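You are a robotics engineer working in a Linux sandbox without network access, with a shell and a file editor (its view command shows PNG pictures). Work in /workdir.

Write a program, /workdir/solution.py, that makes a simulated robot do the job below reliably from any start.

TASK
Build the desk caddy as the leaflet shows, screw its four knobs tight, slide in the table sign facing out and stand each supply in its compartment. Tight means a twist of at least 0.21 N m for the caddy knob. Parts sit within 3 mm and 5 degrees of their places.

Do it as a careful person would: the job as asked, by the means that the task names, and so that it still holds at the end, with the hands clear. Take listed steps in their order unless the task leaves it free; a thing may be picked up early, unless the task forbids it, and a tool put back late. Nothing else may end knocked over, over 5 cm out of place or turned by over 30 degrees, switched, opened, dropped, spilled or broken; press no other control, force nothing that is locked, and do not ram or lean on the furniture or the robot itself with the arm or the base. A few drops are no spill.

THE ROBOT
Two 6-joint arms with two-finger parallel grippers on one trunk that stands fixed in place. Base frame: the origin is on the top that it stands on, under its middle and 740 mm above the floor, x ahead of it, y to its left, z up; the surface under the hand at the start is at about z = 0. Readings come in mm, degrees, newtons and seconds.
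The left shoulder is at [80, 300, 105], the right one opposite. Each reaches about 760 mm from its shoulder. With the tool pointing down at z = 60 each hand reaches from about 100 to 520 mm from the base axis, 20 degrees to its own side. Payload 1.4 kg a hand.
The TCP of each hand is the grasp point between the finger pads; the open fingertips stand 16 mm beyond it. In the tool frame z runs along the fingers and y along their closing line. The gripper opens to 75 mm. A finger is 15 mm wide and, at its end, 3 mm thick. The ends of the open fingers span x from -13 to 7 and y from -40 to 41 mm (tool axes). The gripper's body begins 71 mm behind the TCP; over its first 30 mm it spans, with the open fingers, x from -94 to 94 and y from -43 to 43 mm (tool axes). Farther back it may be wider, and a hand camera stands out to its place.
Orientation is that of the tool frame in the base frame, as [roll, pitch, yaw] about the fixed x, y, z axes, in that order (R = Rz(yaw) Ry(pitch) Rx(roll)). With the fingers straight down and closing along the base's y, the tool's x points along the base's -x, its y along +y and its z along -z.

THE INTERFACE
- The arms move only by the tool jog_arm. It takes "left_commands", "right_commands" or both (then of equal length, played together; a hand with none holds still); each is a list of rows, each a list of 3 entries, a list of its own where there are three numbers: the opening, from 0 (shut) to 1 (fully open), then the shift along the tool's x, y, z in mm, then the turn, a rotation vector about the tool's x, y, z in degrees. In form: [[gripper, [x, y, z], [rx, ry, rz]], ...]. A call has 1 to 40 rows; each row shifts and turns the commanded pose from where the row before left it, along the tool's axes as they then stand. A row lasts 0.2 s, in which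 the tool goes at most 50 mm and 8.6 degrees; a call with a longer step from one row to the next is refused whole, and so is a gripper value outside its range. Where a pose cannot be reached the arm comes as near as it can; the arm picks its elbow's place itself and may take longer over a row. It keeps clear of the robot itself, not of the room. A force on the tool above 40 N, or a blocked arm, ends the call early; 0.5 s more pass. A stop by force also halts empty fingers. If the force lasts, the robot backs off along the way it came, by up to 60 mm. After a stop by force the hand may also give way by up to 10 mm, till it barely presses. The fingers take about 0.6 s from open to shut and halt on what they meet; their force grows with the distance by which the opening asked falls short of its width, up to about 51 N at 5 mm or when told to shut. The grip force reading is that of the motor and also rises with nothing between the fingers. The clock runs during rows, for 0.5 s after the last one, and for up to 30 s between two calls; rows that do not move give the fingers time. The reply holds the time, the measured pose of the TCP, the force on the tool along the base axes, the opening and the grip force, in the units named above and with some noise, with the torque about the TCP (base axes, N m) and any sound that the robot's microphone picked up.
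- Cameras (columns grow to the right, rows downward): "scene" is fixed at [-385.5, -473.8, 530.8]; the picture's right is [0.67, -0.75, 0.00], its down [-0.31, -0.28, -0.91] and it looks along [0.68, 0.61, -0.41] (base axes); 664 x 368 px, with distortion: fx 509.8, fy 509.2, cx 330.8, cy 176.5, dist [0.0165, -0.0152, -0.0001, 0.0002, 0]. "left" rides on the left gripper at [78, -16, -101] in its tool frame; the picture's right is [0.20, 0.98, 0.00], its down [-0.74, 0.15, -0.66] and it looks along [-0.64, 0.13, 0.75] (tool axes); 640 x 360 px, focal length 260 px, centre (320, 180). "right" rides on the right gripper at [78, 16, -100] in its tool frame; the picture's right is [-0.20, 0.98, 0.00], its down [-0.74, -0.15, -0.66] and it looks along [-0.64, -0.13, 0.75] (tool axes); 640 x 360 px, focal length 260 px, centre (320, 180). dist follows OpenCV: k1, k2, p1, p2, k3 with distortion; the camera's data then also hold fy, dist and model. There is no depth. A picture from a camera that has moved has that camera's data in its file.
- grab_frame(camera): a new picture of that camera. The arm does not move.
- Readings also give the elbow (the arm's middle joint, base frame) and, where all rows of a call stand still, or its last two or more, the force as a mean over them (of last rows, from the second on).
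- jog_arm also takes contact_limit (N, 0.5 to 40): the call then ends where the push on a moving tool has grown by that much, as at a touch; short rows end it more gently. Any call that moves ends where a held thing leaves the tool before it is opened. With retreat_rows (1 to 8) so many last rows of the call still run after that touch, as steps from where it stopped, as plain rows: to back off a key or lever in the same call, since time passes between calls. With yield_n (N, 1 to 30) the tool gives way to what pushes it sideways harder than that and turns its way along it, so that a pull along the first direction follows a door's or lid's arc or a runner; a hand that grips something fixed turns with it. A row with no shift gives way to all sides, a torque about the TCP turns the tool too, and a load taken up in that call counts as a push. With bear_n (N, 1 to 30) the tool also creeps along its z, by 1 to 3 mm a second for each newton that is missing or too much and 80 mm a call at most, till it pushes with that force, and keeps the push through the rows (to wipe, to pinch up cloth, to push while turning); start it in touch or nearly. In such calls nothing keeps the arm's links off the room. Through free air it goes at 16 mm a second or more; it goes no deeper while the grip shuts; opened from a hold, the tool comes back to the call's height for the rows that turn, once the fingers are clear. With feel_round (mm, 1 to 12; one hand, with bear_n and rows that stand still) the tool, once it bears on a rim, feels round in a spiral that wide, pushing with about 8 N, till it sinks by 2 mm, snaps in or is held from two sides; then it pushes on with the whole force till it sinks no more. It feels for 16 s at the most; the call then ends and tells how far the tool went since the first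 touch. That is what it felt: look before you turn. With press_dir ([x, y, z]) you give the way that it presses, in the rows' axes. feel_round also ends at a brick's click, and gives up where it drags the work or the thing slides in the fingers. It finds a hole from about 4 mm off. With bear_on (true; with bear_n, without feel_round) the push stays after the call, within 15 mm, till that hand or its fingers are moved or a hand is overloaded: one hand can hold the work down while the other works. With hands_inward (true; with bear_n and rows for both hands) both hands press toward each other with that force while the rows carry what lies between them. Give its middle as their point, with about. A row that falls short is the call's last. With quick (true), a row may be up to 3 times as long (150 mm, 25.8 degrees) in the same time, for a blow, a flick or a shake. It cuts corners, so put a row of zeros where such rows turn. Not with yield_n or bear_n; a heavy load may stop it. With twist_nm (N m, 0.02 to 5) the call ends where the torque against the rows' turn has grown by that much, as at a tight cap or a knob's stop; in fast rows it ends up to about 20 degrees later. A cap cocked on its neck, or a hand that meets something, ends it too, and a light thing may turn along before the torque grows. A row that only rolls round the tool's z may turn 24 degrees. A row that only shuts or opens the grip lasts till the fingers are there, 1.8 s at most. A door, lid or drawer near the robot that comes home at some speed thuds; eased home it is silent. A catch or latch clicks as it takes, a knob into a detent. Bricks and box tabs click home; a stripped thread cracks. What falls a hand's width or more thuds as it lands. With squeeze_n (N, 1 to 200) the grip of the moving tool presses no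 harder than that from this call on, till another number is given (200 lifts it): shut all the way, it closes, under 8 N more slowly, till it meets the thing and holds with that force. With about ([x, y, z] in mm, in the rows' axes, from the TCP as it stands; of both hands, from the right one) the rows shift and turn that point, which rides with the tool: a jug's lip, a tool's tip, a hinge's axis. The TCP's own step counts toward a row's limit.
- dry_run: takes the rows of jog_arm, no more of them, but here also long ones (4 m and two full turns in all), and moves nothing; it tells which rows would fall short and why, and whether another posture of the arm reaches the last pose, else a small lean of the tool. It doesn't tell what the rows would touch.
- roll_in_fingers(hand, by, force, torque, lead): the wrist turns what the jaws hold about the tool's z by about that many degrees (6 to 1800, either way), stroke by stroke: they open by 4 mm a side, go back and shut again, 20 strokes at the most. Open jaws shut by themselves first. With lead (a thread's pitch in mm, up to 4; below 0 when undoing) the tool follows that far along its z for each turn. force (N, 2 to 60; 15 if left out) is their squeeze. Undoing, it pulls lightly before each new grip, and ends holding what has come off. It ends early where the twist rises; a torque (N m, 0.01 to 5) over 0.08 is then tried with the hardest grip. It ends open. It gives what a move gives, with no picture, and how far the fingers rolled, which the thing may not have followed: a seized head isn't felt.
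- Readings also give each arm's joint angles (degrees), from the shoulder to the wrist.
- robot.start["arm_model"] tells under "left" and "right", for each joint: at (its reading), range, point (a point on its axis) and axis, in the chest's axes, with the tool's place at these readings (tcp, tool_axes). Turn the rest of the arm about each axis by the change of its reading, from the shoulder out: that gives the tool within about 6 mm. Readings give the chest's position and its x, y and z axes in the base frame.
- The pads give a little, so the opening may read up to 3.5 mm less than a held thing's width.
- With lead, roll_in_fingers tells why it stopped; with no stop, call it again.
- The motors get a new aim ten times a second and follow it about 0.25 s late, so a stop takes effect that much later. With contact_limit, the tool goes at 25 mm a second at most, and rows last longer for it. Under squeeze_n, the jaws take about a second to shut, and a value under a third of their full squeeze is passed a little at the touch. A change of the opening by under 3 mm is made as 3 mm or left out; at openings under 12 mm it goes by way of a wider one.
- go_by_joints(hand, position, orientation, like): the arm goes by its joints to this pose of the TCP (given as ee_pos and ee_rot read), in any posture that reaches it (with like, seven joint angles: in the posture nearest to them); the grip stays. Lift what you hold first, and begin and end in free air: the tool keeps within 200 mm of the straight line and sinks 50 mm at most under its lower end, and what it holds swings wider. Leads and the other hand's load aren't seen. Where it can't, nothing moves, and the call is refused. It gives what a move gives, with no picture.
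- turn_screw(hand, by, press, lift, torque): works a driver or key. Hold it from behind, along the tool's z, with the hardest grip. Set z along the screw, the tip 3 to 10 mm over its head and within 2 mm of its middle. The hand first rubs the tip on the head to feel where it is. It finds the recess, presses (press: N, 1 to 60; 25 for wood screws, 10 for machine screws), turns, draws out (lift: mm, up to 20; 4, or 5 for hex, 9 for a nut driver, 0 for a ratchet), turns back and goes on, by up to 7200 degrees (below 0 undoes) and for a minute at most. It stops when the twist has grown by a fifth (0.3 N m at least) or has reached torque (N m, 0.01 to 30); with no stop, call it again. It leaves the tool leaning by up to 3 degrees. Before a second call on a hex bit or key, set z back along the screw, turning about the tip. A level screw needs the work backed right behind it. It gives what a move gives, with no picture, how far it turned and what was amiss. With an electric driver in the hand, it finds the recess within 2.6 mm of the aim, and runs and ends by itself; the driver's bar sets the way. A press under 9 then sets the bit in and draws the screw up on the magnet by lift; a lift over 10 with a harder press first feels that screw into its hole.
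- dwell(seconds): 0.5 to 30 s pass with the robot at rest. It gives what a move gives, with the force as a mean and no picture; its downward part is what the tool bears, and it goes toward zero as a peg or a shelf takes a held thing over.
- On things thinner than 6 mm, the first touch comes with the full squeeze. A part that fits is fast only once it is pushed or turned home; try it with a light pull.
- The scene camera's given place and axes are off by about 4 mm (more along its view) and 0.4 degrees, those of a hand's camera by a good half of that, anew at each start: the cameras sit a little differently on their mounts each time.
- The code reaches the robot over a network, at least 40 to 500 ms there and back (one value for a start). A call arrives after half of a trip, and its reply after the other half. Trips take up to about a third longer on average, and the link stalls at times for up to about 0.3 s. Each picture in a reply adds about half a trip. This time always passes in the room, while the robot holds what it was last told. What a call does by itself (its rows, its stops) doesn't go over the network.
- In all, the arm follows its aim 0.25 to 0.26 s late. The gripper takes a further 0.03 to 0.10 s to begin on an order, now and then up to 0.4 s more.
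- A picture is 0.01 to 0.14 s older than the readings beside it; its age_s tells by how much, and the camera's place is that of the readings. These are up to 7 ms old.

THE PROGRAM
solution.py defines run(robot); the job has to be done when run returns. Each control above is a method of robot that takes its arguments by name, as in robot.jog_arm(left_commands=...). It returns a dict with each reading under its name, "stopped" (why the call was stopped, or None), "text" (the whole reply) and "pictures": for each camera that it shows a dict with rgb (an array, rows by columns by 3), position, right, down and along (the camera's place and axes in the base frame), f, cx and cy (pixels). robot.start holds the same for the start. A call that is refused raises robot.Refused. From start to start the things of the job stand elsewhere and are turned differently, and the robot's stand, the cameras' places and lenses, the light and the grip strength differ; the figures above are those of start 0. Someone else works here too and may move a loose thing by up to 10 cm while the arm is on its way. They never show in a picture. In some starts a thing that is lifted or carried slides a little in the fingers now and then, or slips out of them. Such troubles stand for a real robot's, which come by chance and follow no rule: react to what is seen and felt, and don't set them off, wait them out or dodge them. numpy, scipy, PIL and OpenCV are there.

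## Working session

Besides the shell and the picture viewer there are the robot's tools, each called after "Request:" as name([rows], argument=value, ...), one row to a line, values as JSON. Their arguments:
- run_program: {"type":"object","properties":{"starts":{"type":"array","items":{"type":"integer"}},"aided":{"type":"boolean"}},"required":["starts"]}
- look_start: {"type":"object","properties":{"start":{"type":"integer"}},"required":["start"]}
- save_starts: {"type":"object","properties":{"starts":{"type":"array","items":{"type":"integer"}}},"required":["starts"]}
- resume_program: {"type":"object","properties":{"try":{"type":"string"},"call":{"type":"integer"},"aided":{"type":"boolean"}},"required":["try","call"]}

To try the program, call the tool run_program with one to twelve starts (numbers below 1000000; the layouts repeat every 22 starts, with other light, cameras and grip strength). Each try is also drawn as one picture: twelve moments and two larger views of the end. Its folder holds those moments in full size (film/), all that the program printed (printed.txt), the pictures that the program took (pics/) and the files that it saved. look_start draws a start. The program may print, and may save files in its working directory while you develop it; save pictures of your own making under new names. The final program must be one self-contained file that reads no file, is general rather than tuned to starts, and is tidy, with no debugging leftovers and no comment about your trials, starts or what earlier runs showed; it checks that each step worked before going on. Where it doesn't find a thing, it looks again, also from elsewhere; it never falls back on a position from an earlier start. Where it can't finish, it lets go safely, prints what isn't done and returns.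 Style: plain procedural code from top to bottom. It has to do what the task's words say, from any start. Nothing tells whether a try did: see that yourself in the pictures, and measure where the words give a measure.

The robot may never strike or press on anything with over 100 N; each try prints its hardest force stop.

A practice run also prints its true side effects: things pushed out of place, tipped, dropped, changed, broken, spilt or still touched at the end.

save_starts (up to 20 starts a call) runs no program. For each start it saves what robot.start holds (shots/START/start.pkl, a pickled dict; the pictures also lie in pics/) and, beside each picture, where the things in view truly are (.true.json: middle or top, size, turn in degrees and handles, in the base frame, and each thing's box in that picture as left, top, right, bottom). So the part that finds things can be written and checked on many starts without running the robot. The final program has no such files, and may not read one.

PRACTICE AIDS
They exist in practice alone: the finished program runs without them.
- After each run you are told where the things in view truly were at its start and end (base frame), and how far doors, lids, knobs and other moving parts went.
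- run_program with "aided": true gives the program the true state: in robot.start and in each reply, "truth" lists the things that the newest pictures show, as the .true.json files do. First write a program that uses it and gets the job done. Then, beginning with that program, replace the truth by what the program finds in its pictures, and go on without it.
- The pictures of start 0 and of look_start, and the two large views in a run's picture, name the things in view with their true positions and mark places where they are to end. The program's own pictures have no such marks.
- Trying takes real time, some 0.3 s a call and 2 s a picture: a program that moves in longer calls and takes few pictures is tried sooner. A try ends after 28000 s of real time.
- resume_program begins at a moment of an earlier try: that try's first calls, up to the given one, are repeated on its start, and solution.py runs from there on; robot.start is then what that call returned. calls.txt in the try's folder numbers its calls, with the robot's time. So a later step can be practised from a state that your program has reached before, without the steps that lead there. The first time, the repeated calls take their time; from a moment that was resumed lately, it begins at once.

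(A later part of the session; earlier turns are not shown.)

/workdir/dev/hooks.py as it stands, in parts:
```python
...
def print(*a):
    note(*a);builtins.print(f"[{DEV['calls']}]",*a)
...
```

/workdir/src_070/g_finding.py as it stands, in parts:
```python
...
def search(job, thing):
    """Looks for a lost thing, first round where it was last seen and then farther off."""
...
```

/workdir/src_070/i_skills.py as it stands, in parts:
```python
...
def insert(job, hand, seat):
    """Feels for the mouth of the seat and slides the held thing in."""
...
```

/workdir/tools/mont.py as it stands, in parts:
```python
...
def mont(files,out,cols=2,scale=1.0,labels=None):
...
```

View /workdir/runs/070_start588/film.png

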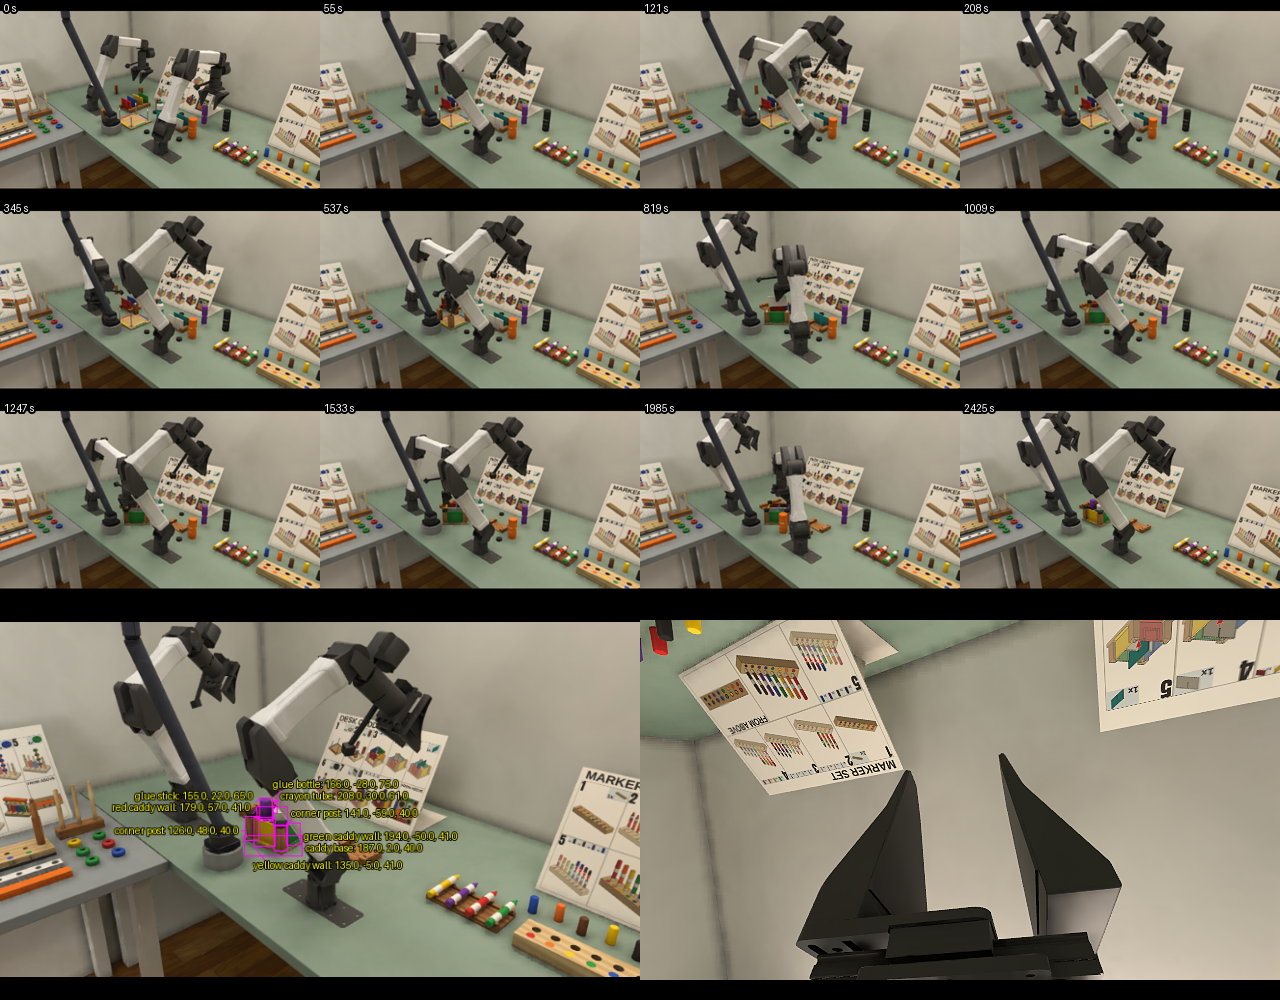

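View /workdir/runs/070_start582/film.png

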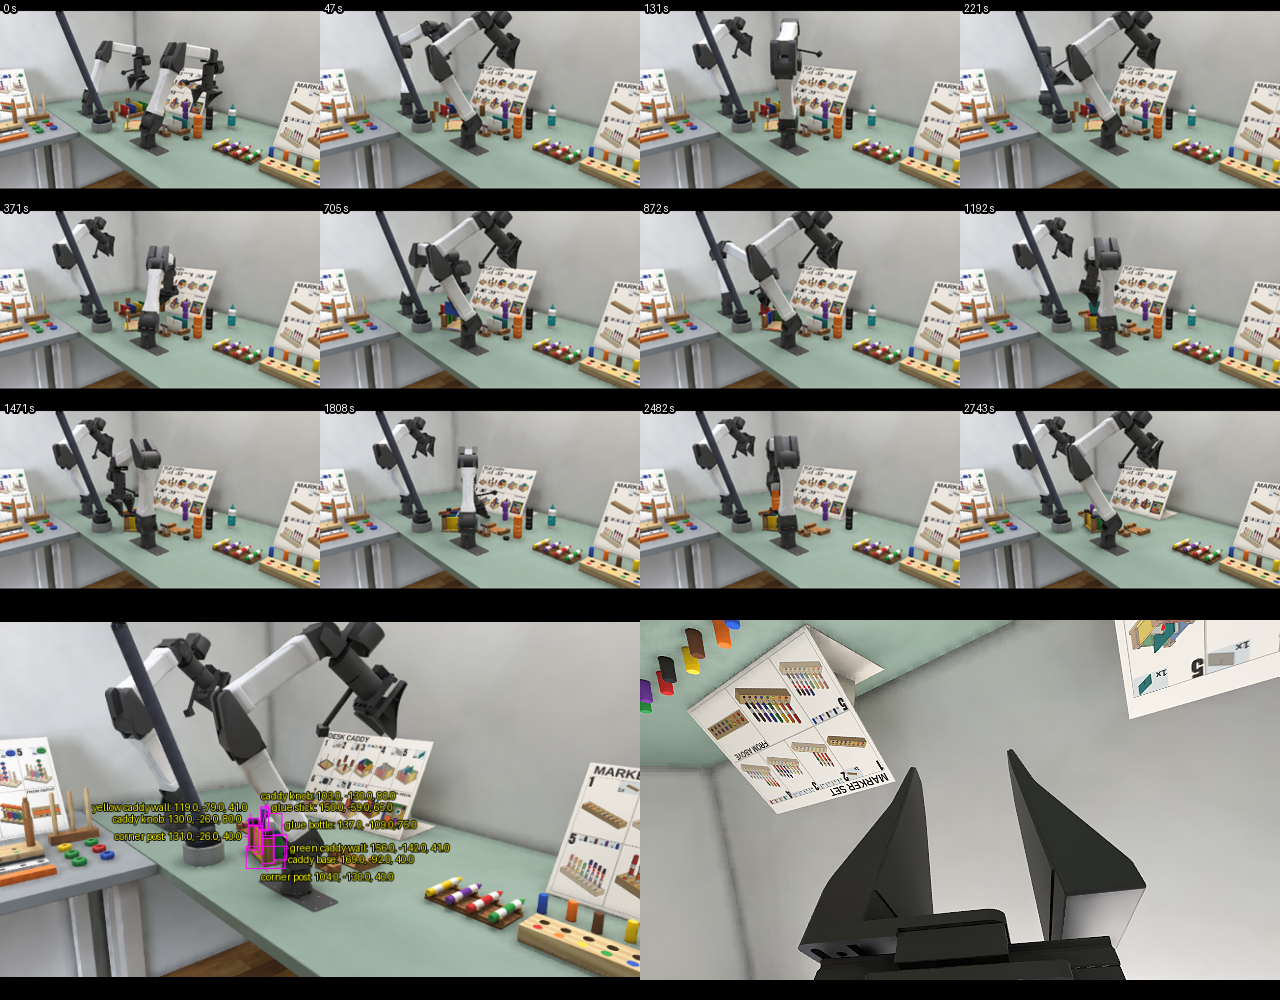

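```bash
cd /workdir; python3 - <<'EOF'
import glob,re,cv2,sys,numpy as np
sys.path.insert(0,'tools');from mont import mont
def pics(r): return sorted([p for p in glob.glob(f'runs/{r}/pics/*') if re.search(r'(left|right)\.(png|jpg)$',p)],key=lambda p:int(re.findall(r'\d+',p.split('/')[-1])[0]))
g=lambda im:(255*(im/255.)**0.65).astype(np.uint8)
P=pics('070_start588')[-4:]
mont([g(cv2.imread(p)[::-1,::-1]) for p in P],'v/v1.png',2,1.3,[p.split('/')[-1] for p in P])
P=pics('070_start582')[-58:-28]
mont([g(cv2.imread(p)[::-1,::-1]) for p in P],'v/v2.png',5,0.6,[p.split('/')[-1] for p in P])
print([p.split('/')[-1] for p in P])
EOF
```

```text
['1171_right.png', '1176_right.png', '1182_right.png', '1188_right.png', '1194_right.png', '1199_right.png', '1205_right.png', '1212_right.png', '1221_right.png', '1226_right.png', '1229_right.png', '1231_right.png', '1235_right.png', '1238_right.png', '1242_right.png', '1244_right.png', '1254_right.png', '1257_right.png', '1260_right.png', '1262_right.png', '1266_right.png', '1269_right.png', '1272_right.png', '1274_right.png', '1276_right.png', '1287_right.png', '1290_right.png', '1293_right.png', '1295_right.png', '1299_right.png']
```

View /workdir/v/v1.png

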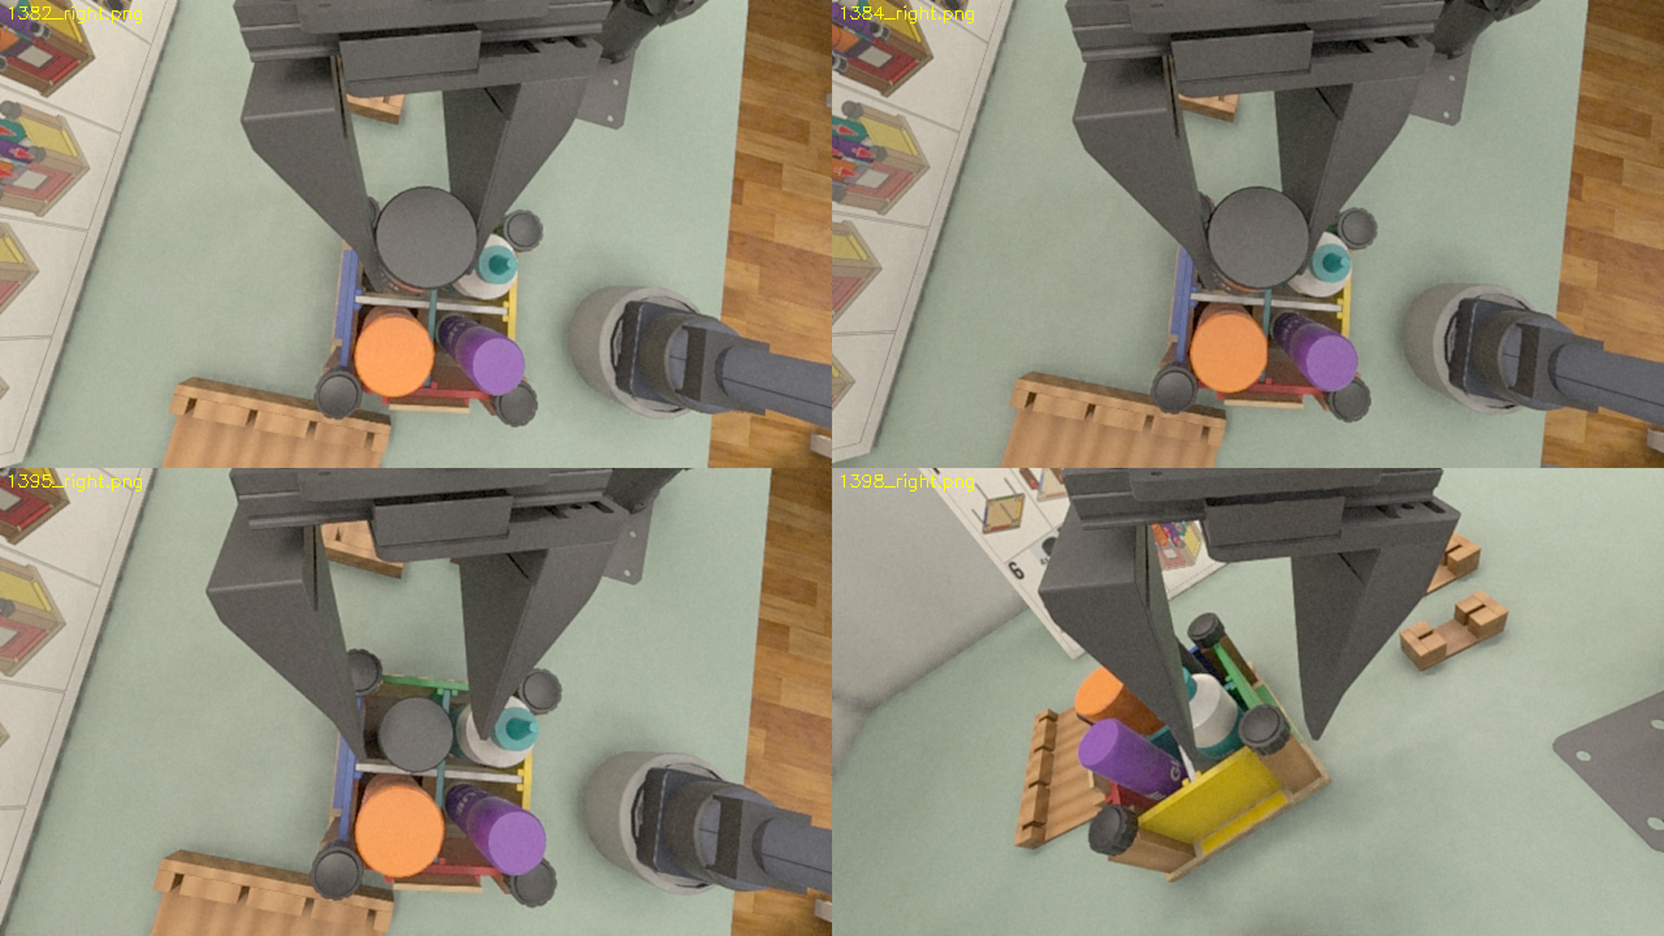

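View /workdir/v/v2.png

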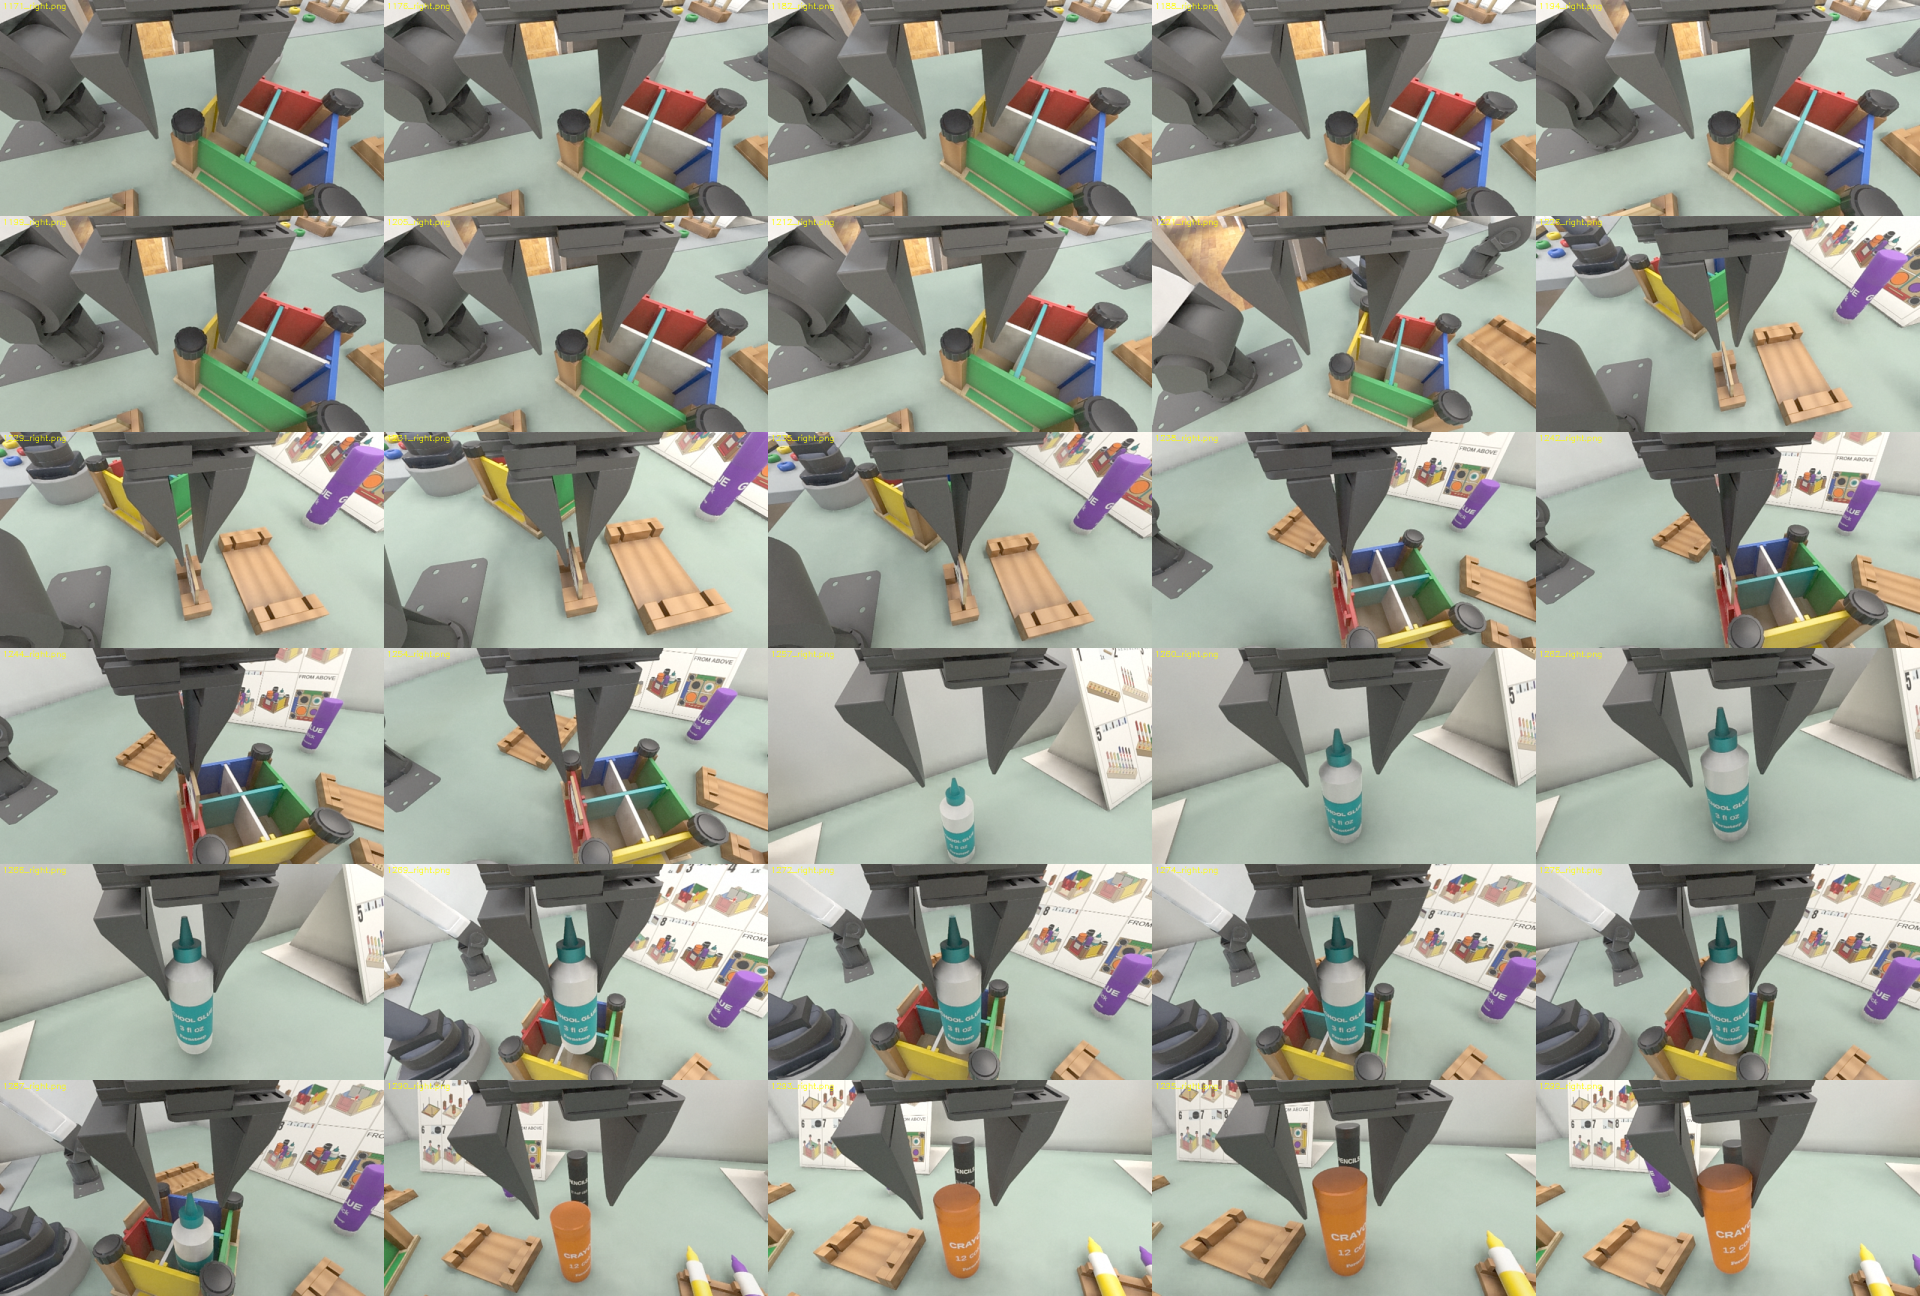

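```bash
cd /workdir; python3 - <<'EOF'
import glob,re,cv2,sys,numpy as np
sys.path.insert(0,'tools');from mont import mont
g=lambda im:(255*(im/255.)**0.75).astype(np.uint8)
L=lambda n:g(cv2.imread(f'runs/070_start582/pics/{n}_right.png')[::-1,::-1])
mont([cv2.resize(L(n)[140:340,x:x+160],None,fx=3.5,fy=3.5,interpolation=cv2.INTER_CUBIC) for n,x in ((1238,240),(1254,240),(1287,160))],'v/v1.png',3,1,['1238','1254','1287'])
P=sorted([p for p in glob.glob('runs/070_start590/pics/*left.png')],key=lambda p:int(re.findall(r'\d+',p.split('/')[-1])[0]))
print(len(P));P=P[25:165]
mont([cv2.resize(g(cv2.imread(p)[::-1,::-1])[100:,150:490],(140,107),interpolation=cv2.INTER_AREA) for p in P],'v/v2.png',14,1,[p.split('/')[-1].split('_')[0] for p in P])
EOF
cmp solution.py final_070.py && echo same; grep -n "#" solution.py | grep -v "# -----" | head; head -14 solution.py
```

```text
324
same
"""Builds the desk caddy: posts, walls, dividers, knobs, table sign and supplies.

Lengths are in mm, angles in degrees, poses are 4 x 4 matrices. Everything that is known about the
robot and the table is kept in one dict, `job`.
"""
import zlib

import cv2
import numpy as np
from scipy import ndimage
from scipy.optimize import least_squares
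from scipy.spatial import ConvexHull, KDTree
from scipy.spatial.transform import Rotation
```

View /workdir/v/v1.png

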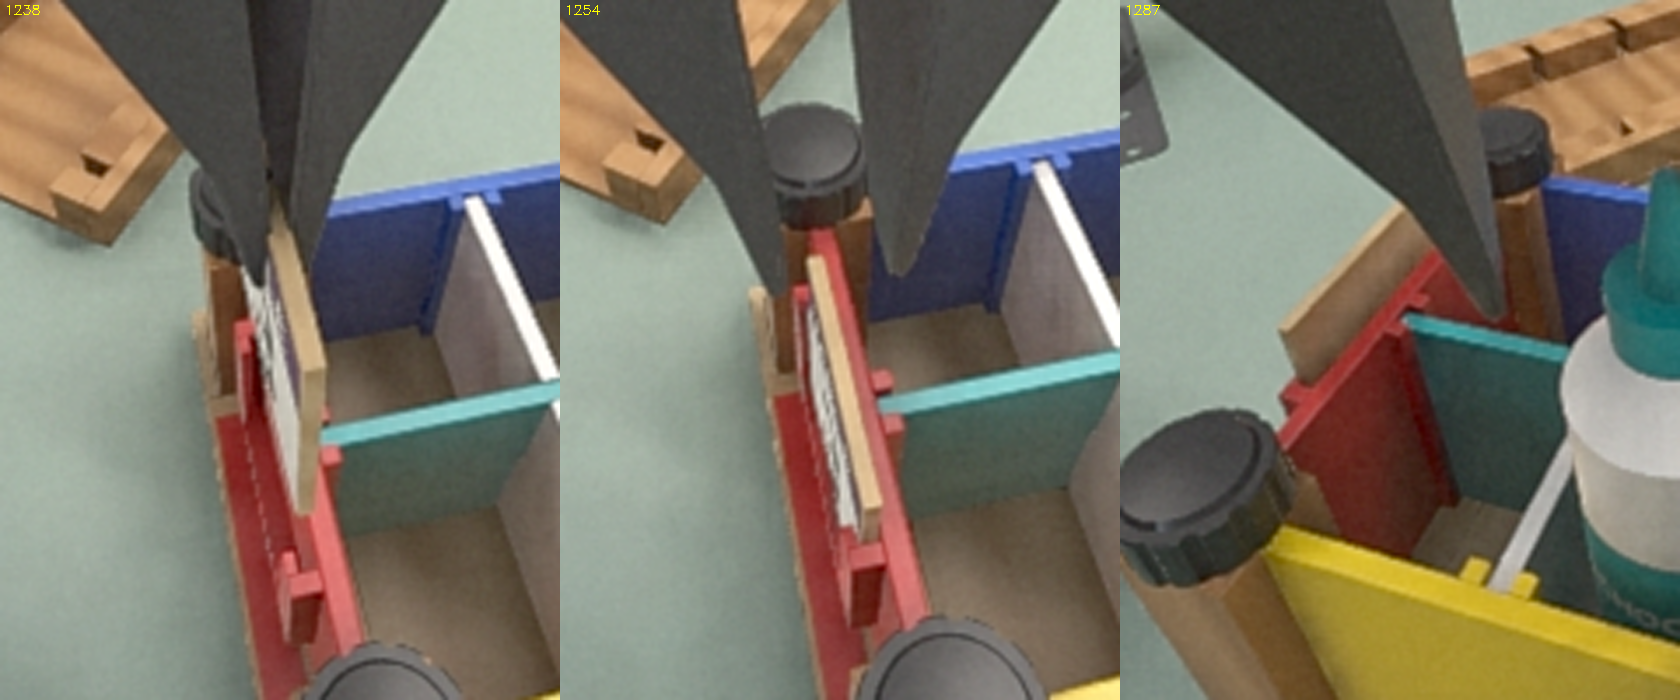

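View /workdir/v/v2.png

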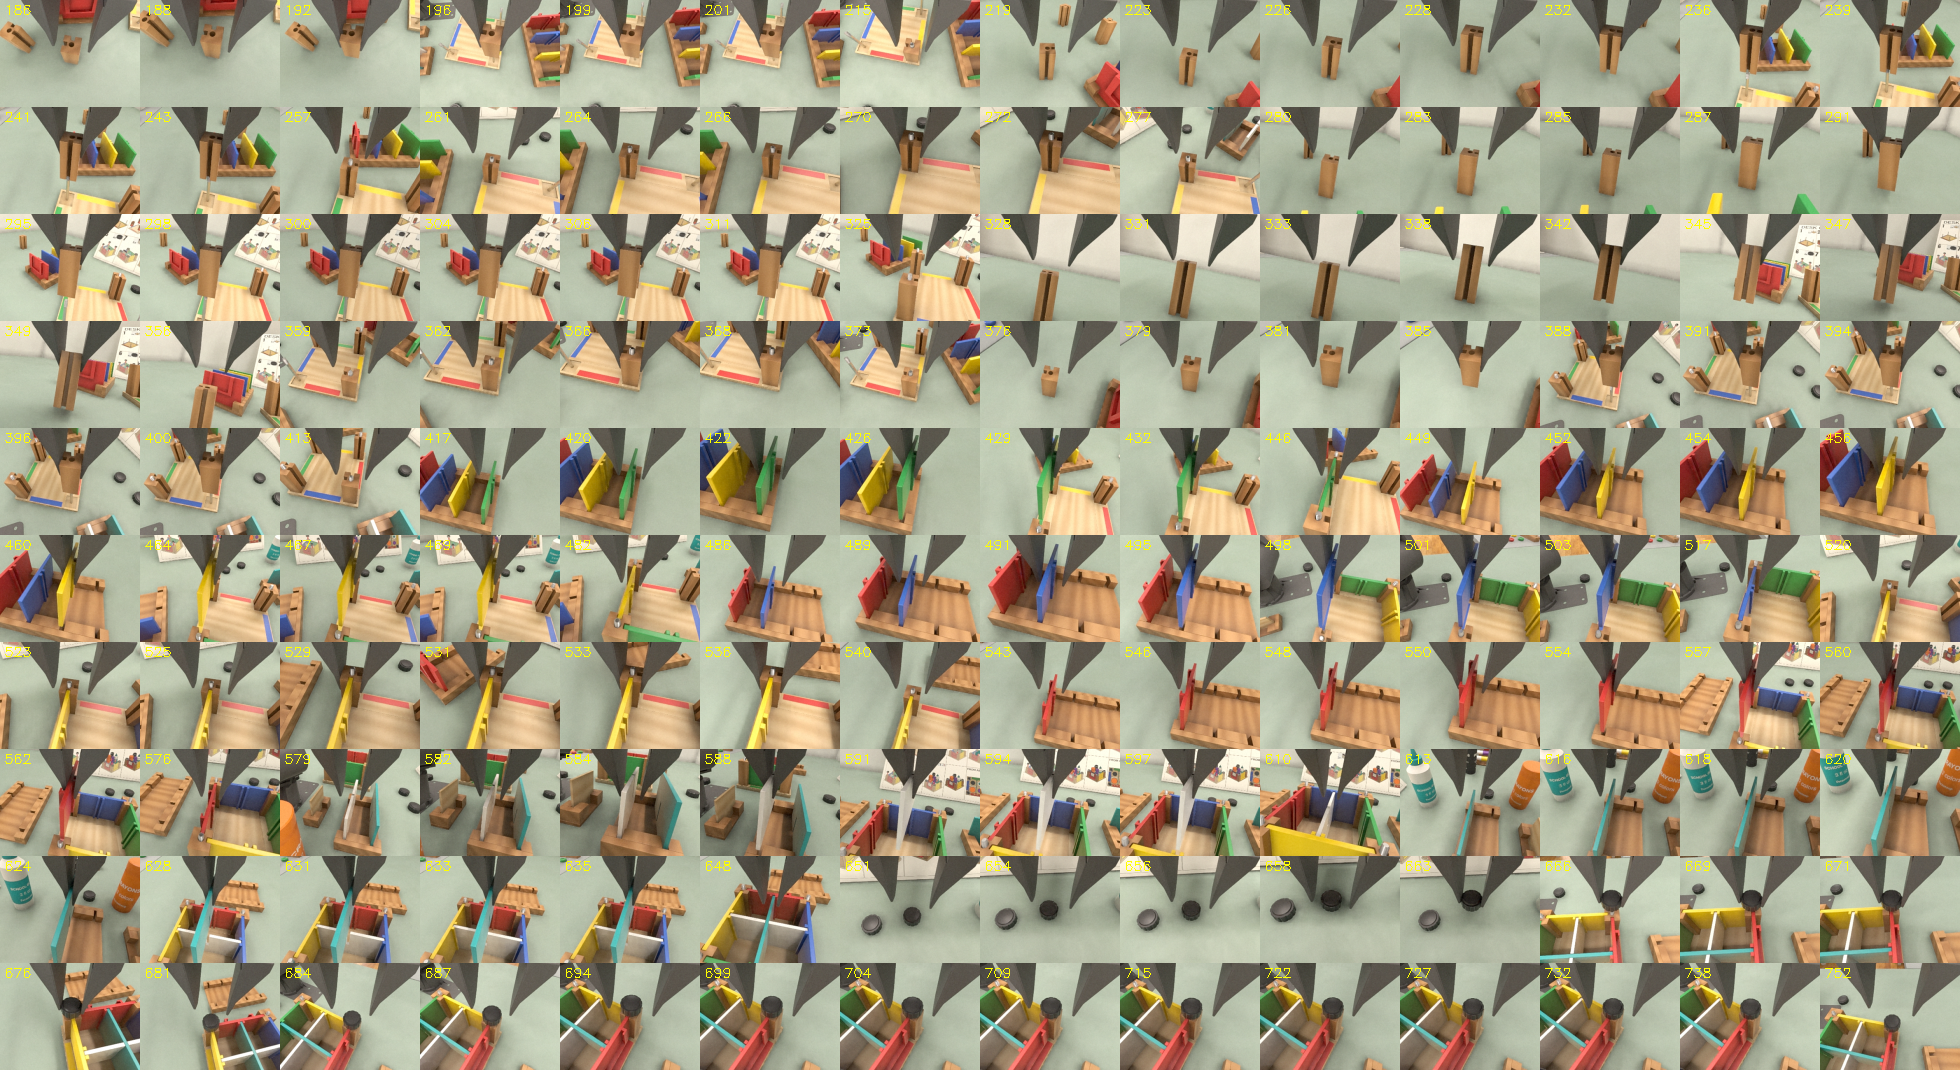

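```bash
cd /workdir; python3 - <<'EOF'
import glob,re,cv2,sys,numpy as np
sys.path.insert(0,'tools');from mont import mont
g=lambda im:(255*(im/255.)**0.75).astype(np.uint8)
P=sorted([p for p in glob.glob('runs/070_start590/pics/*left.png')],key=lambda p:int(re.findall(r'\d+',p.split('/')[-1])[0]))[165:]
mont([cv2.resize(g(cv2.imread(p)[::-1,::-1])[100:,150:490],(130,100),interpolation=cv2.INTER_AREA) for p in P],'v/v2.png',14,1,[p.split('/')[-1].split('_')[0] for p in P])
EOF
cmp solution.py final_070.py && cmp solution.py runs/070_start590/solution.py && echo same
```

```text
same
```

View /workdir/v/v2.png

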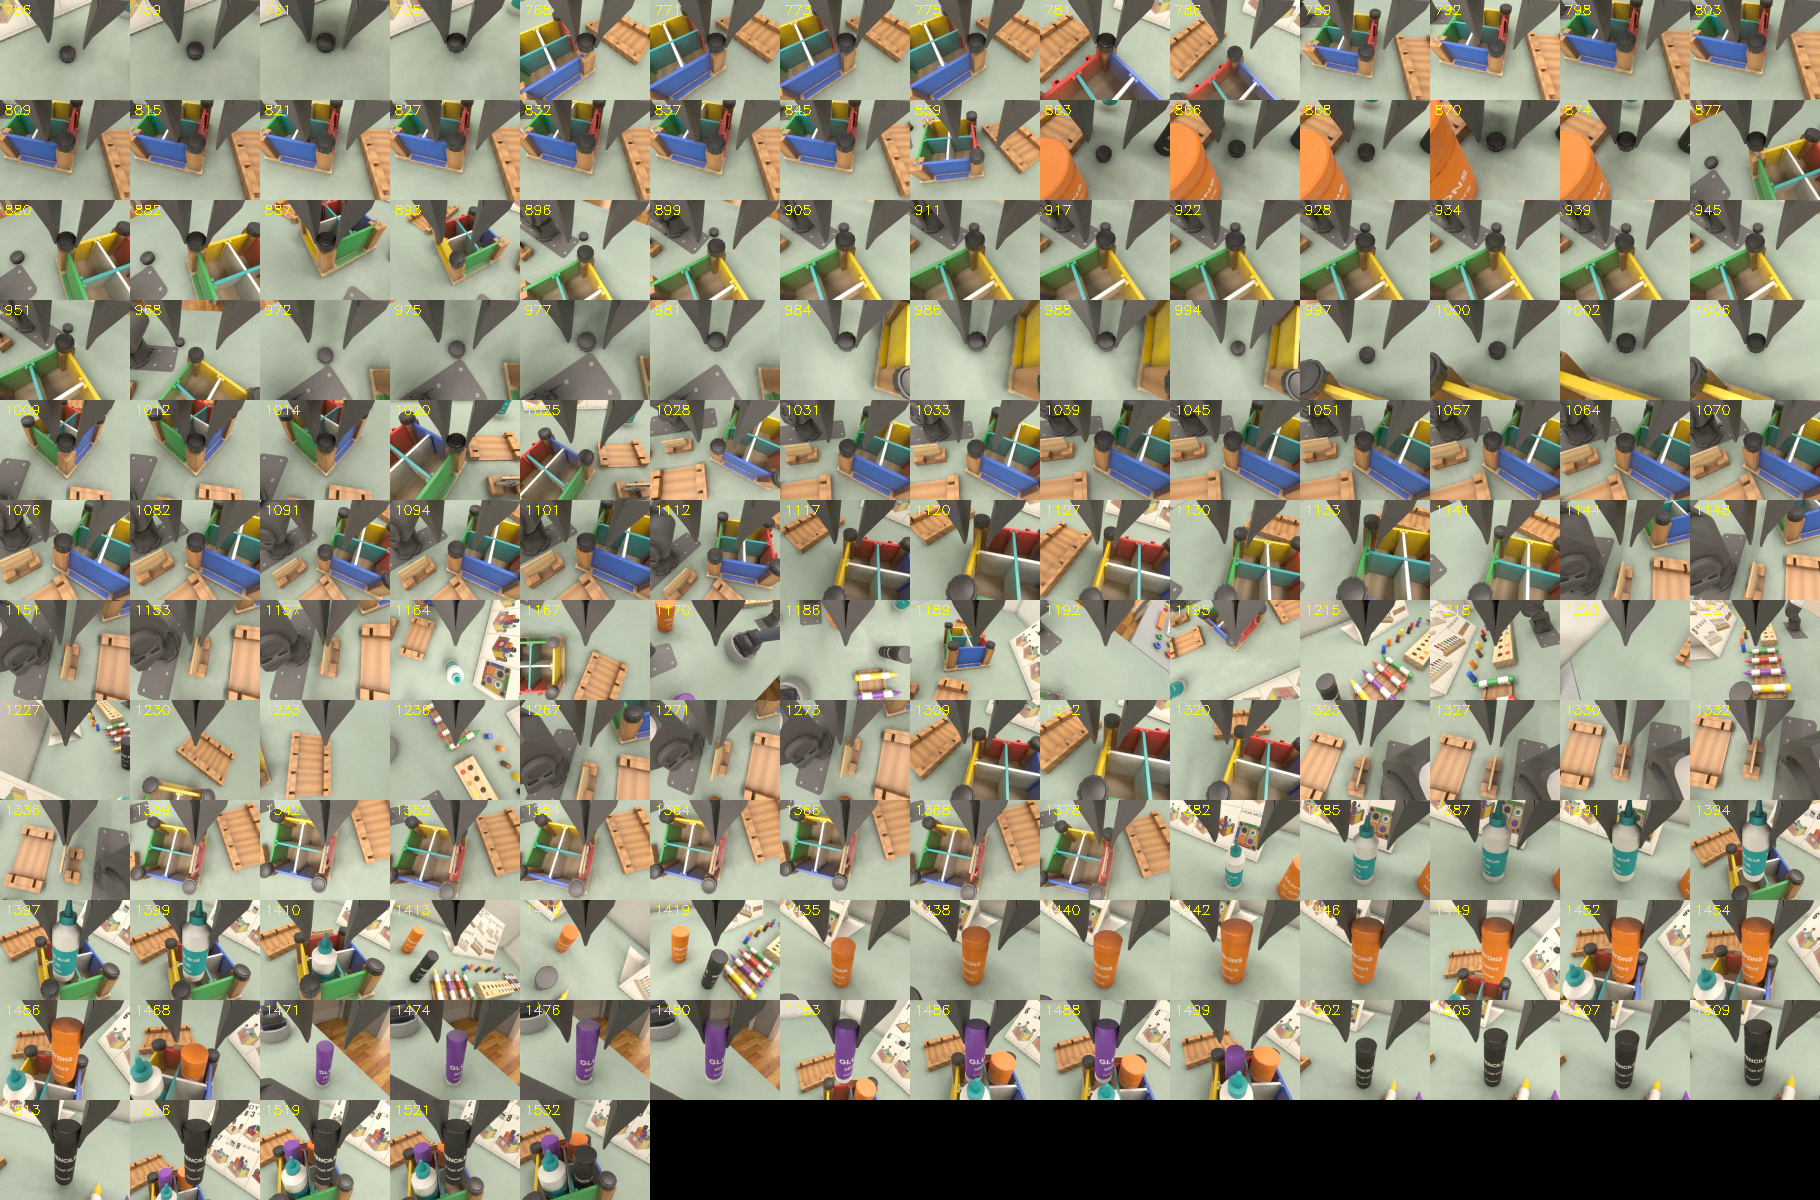

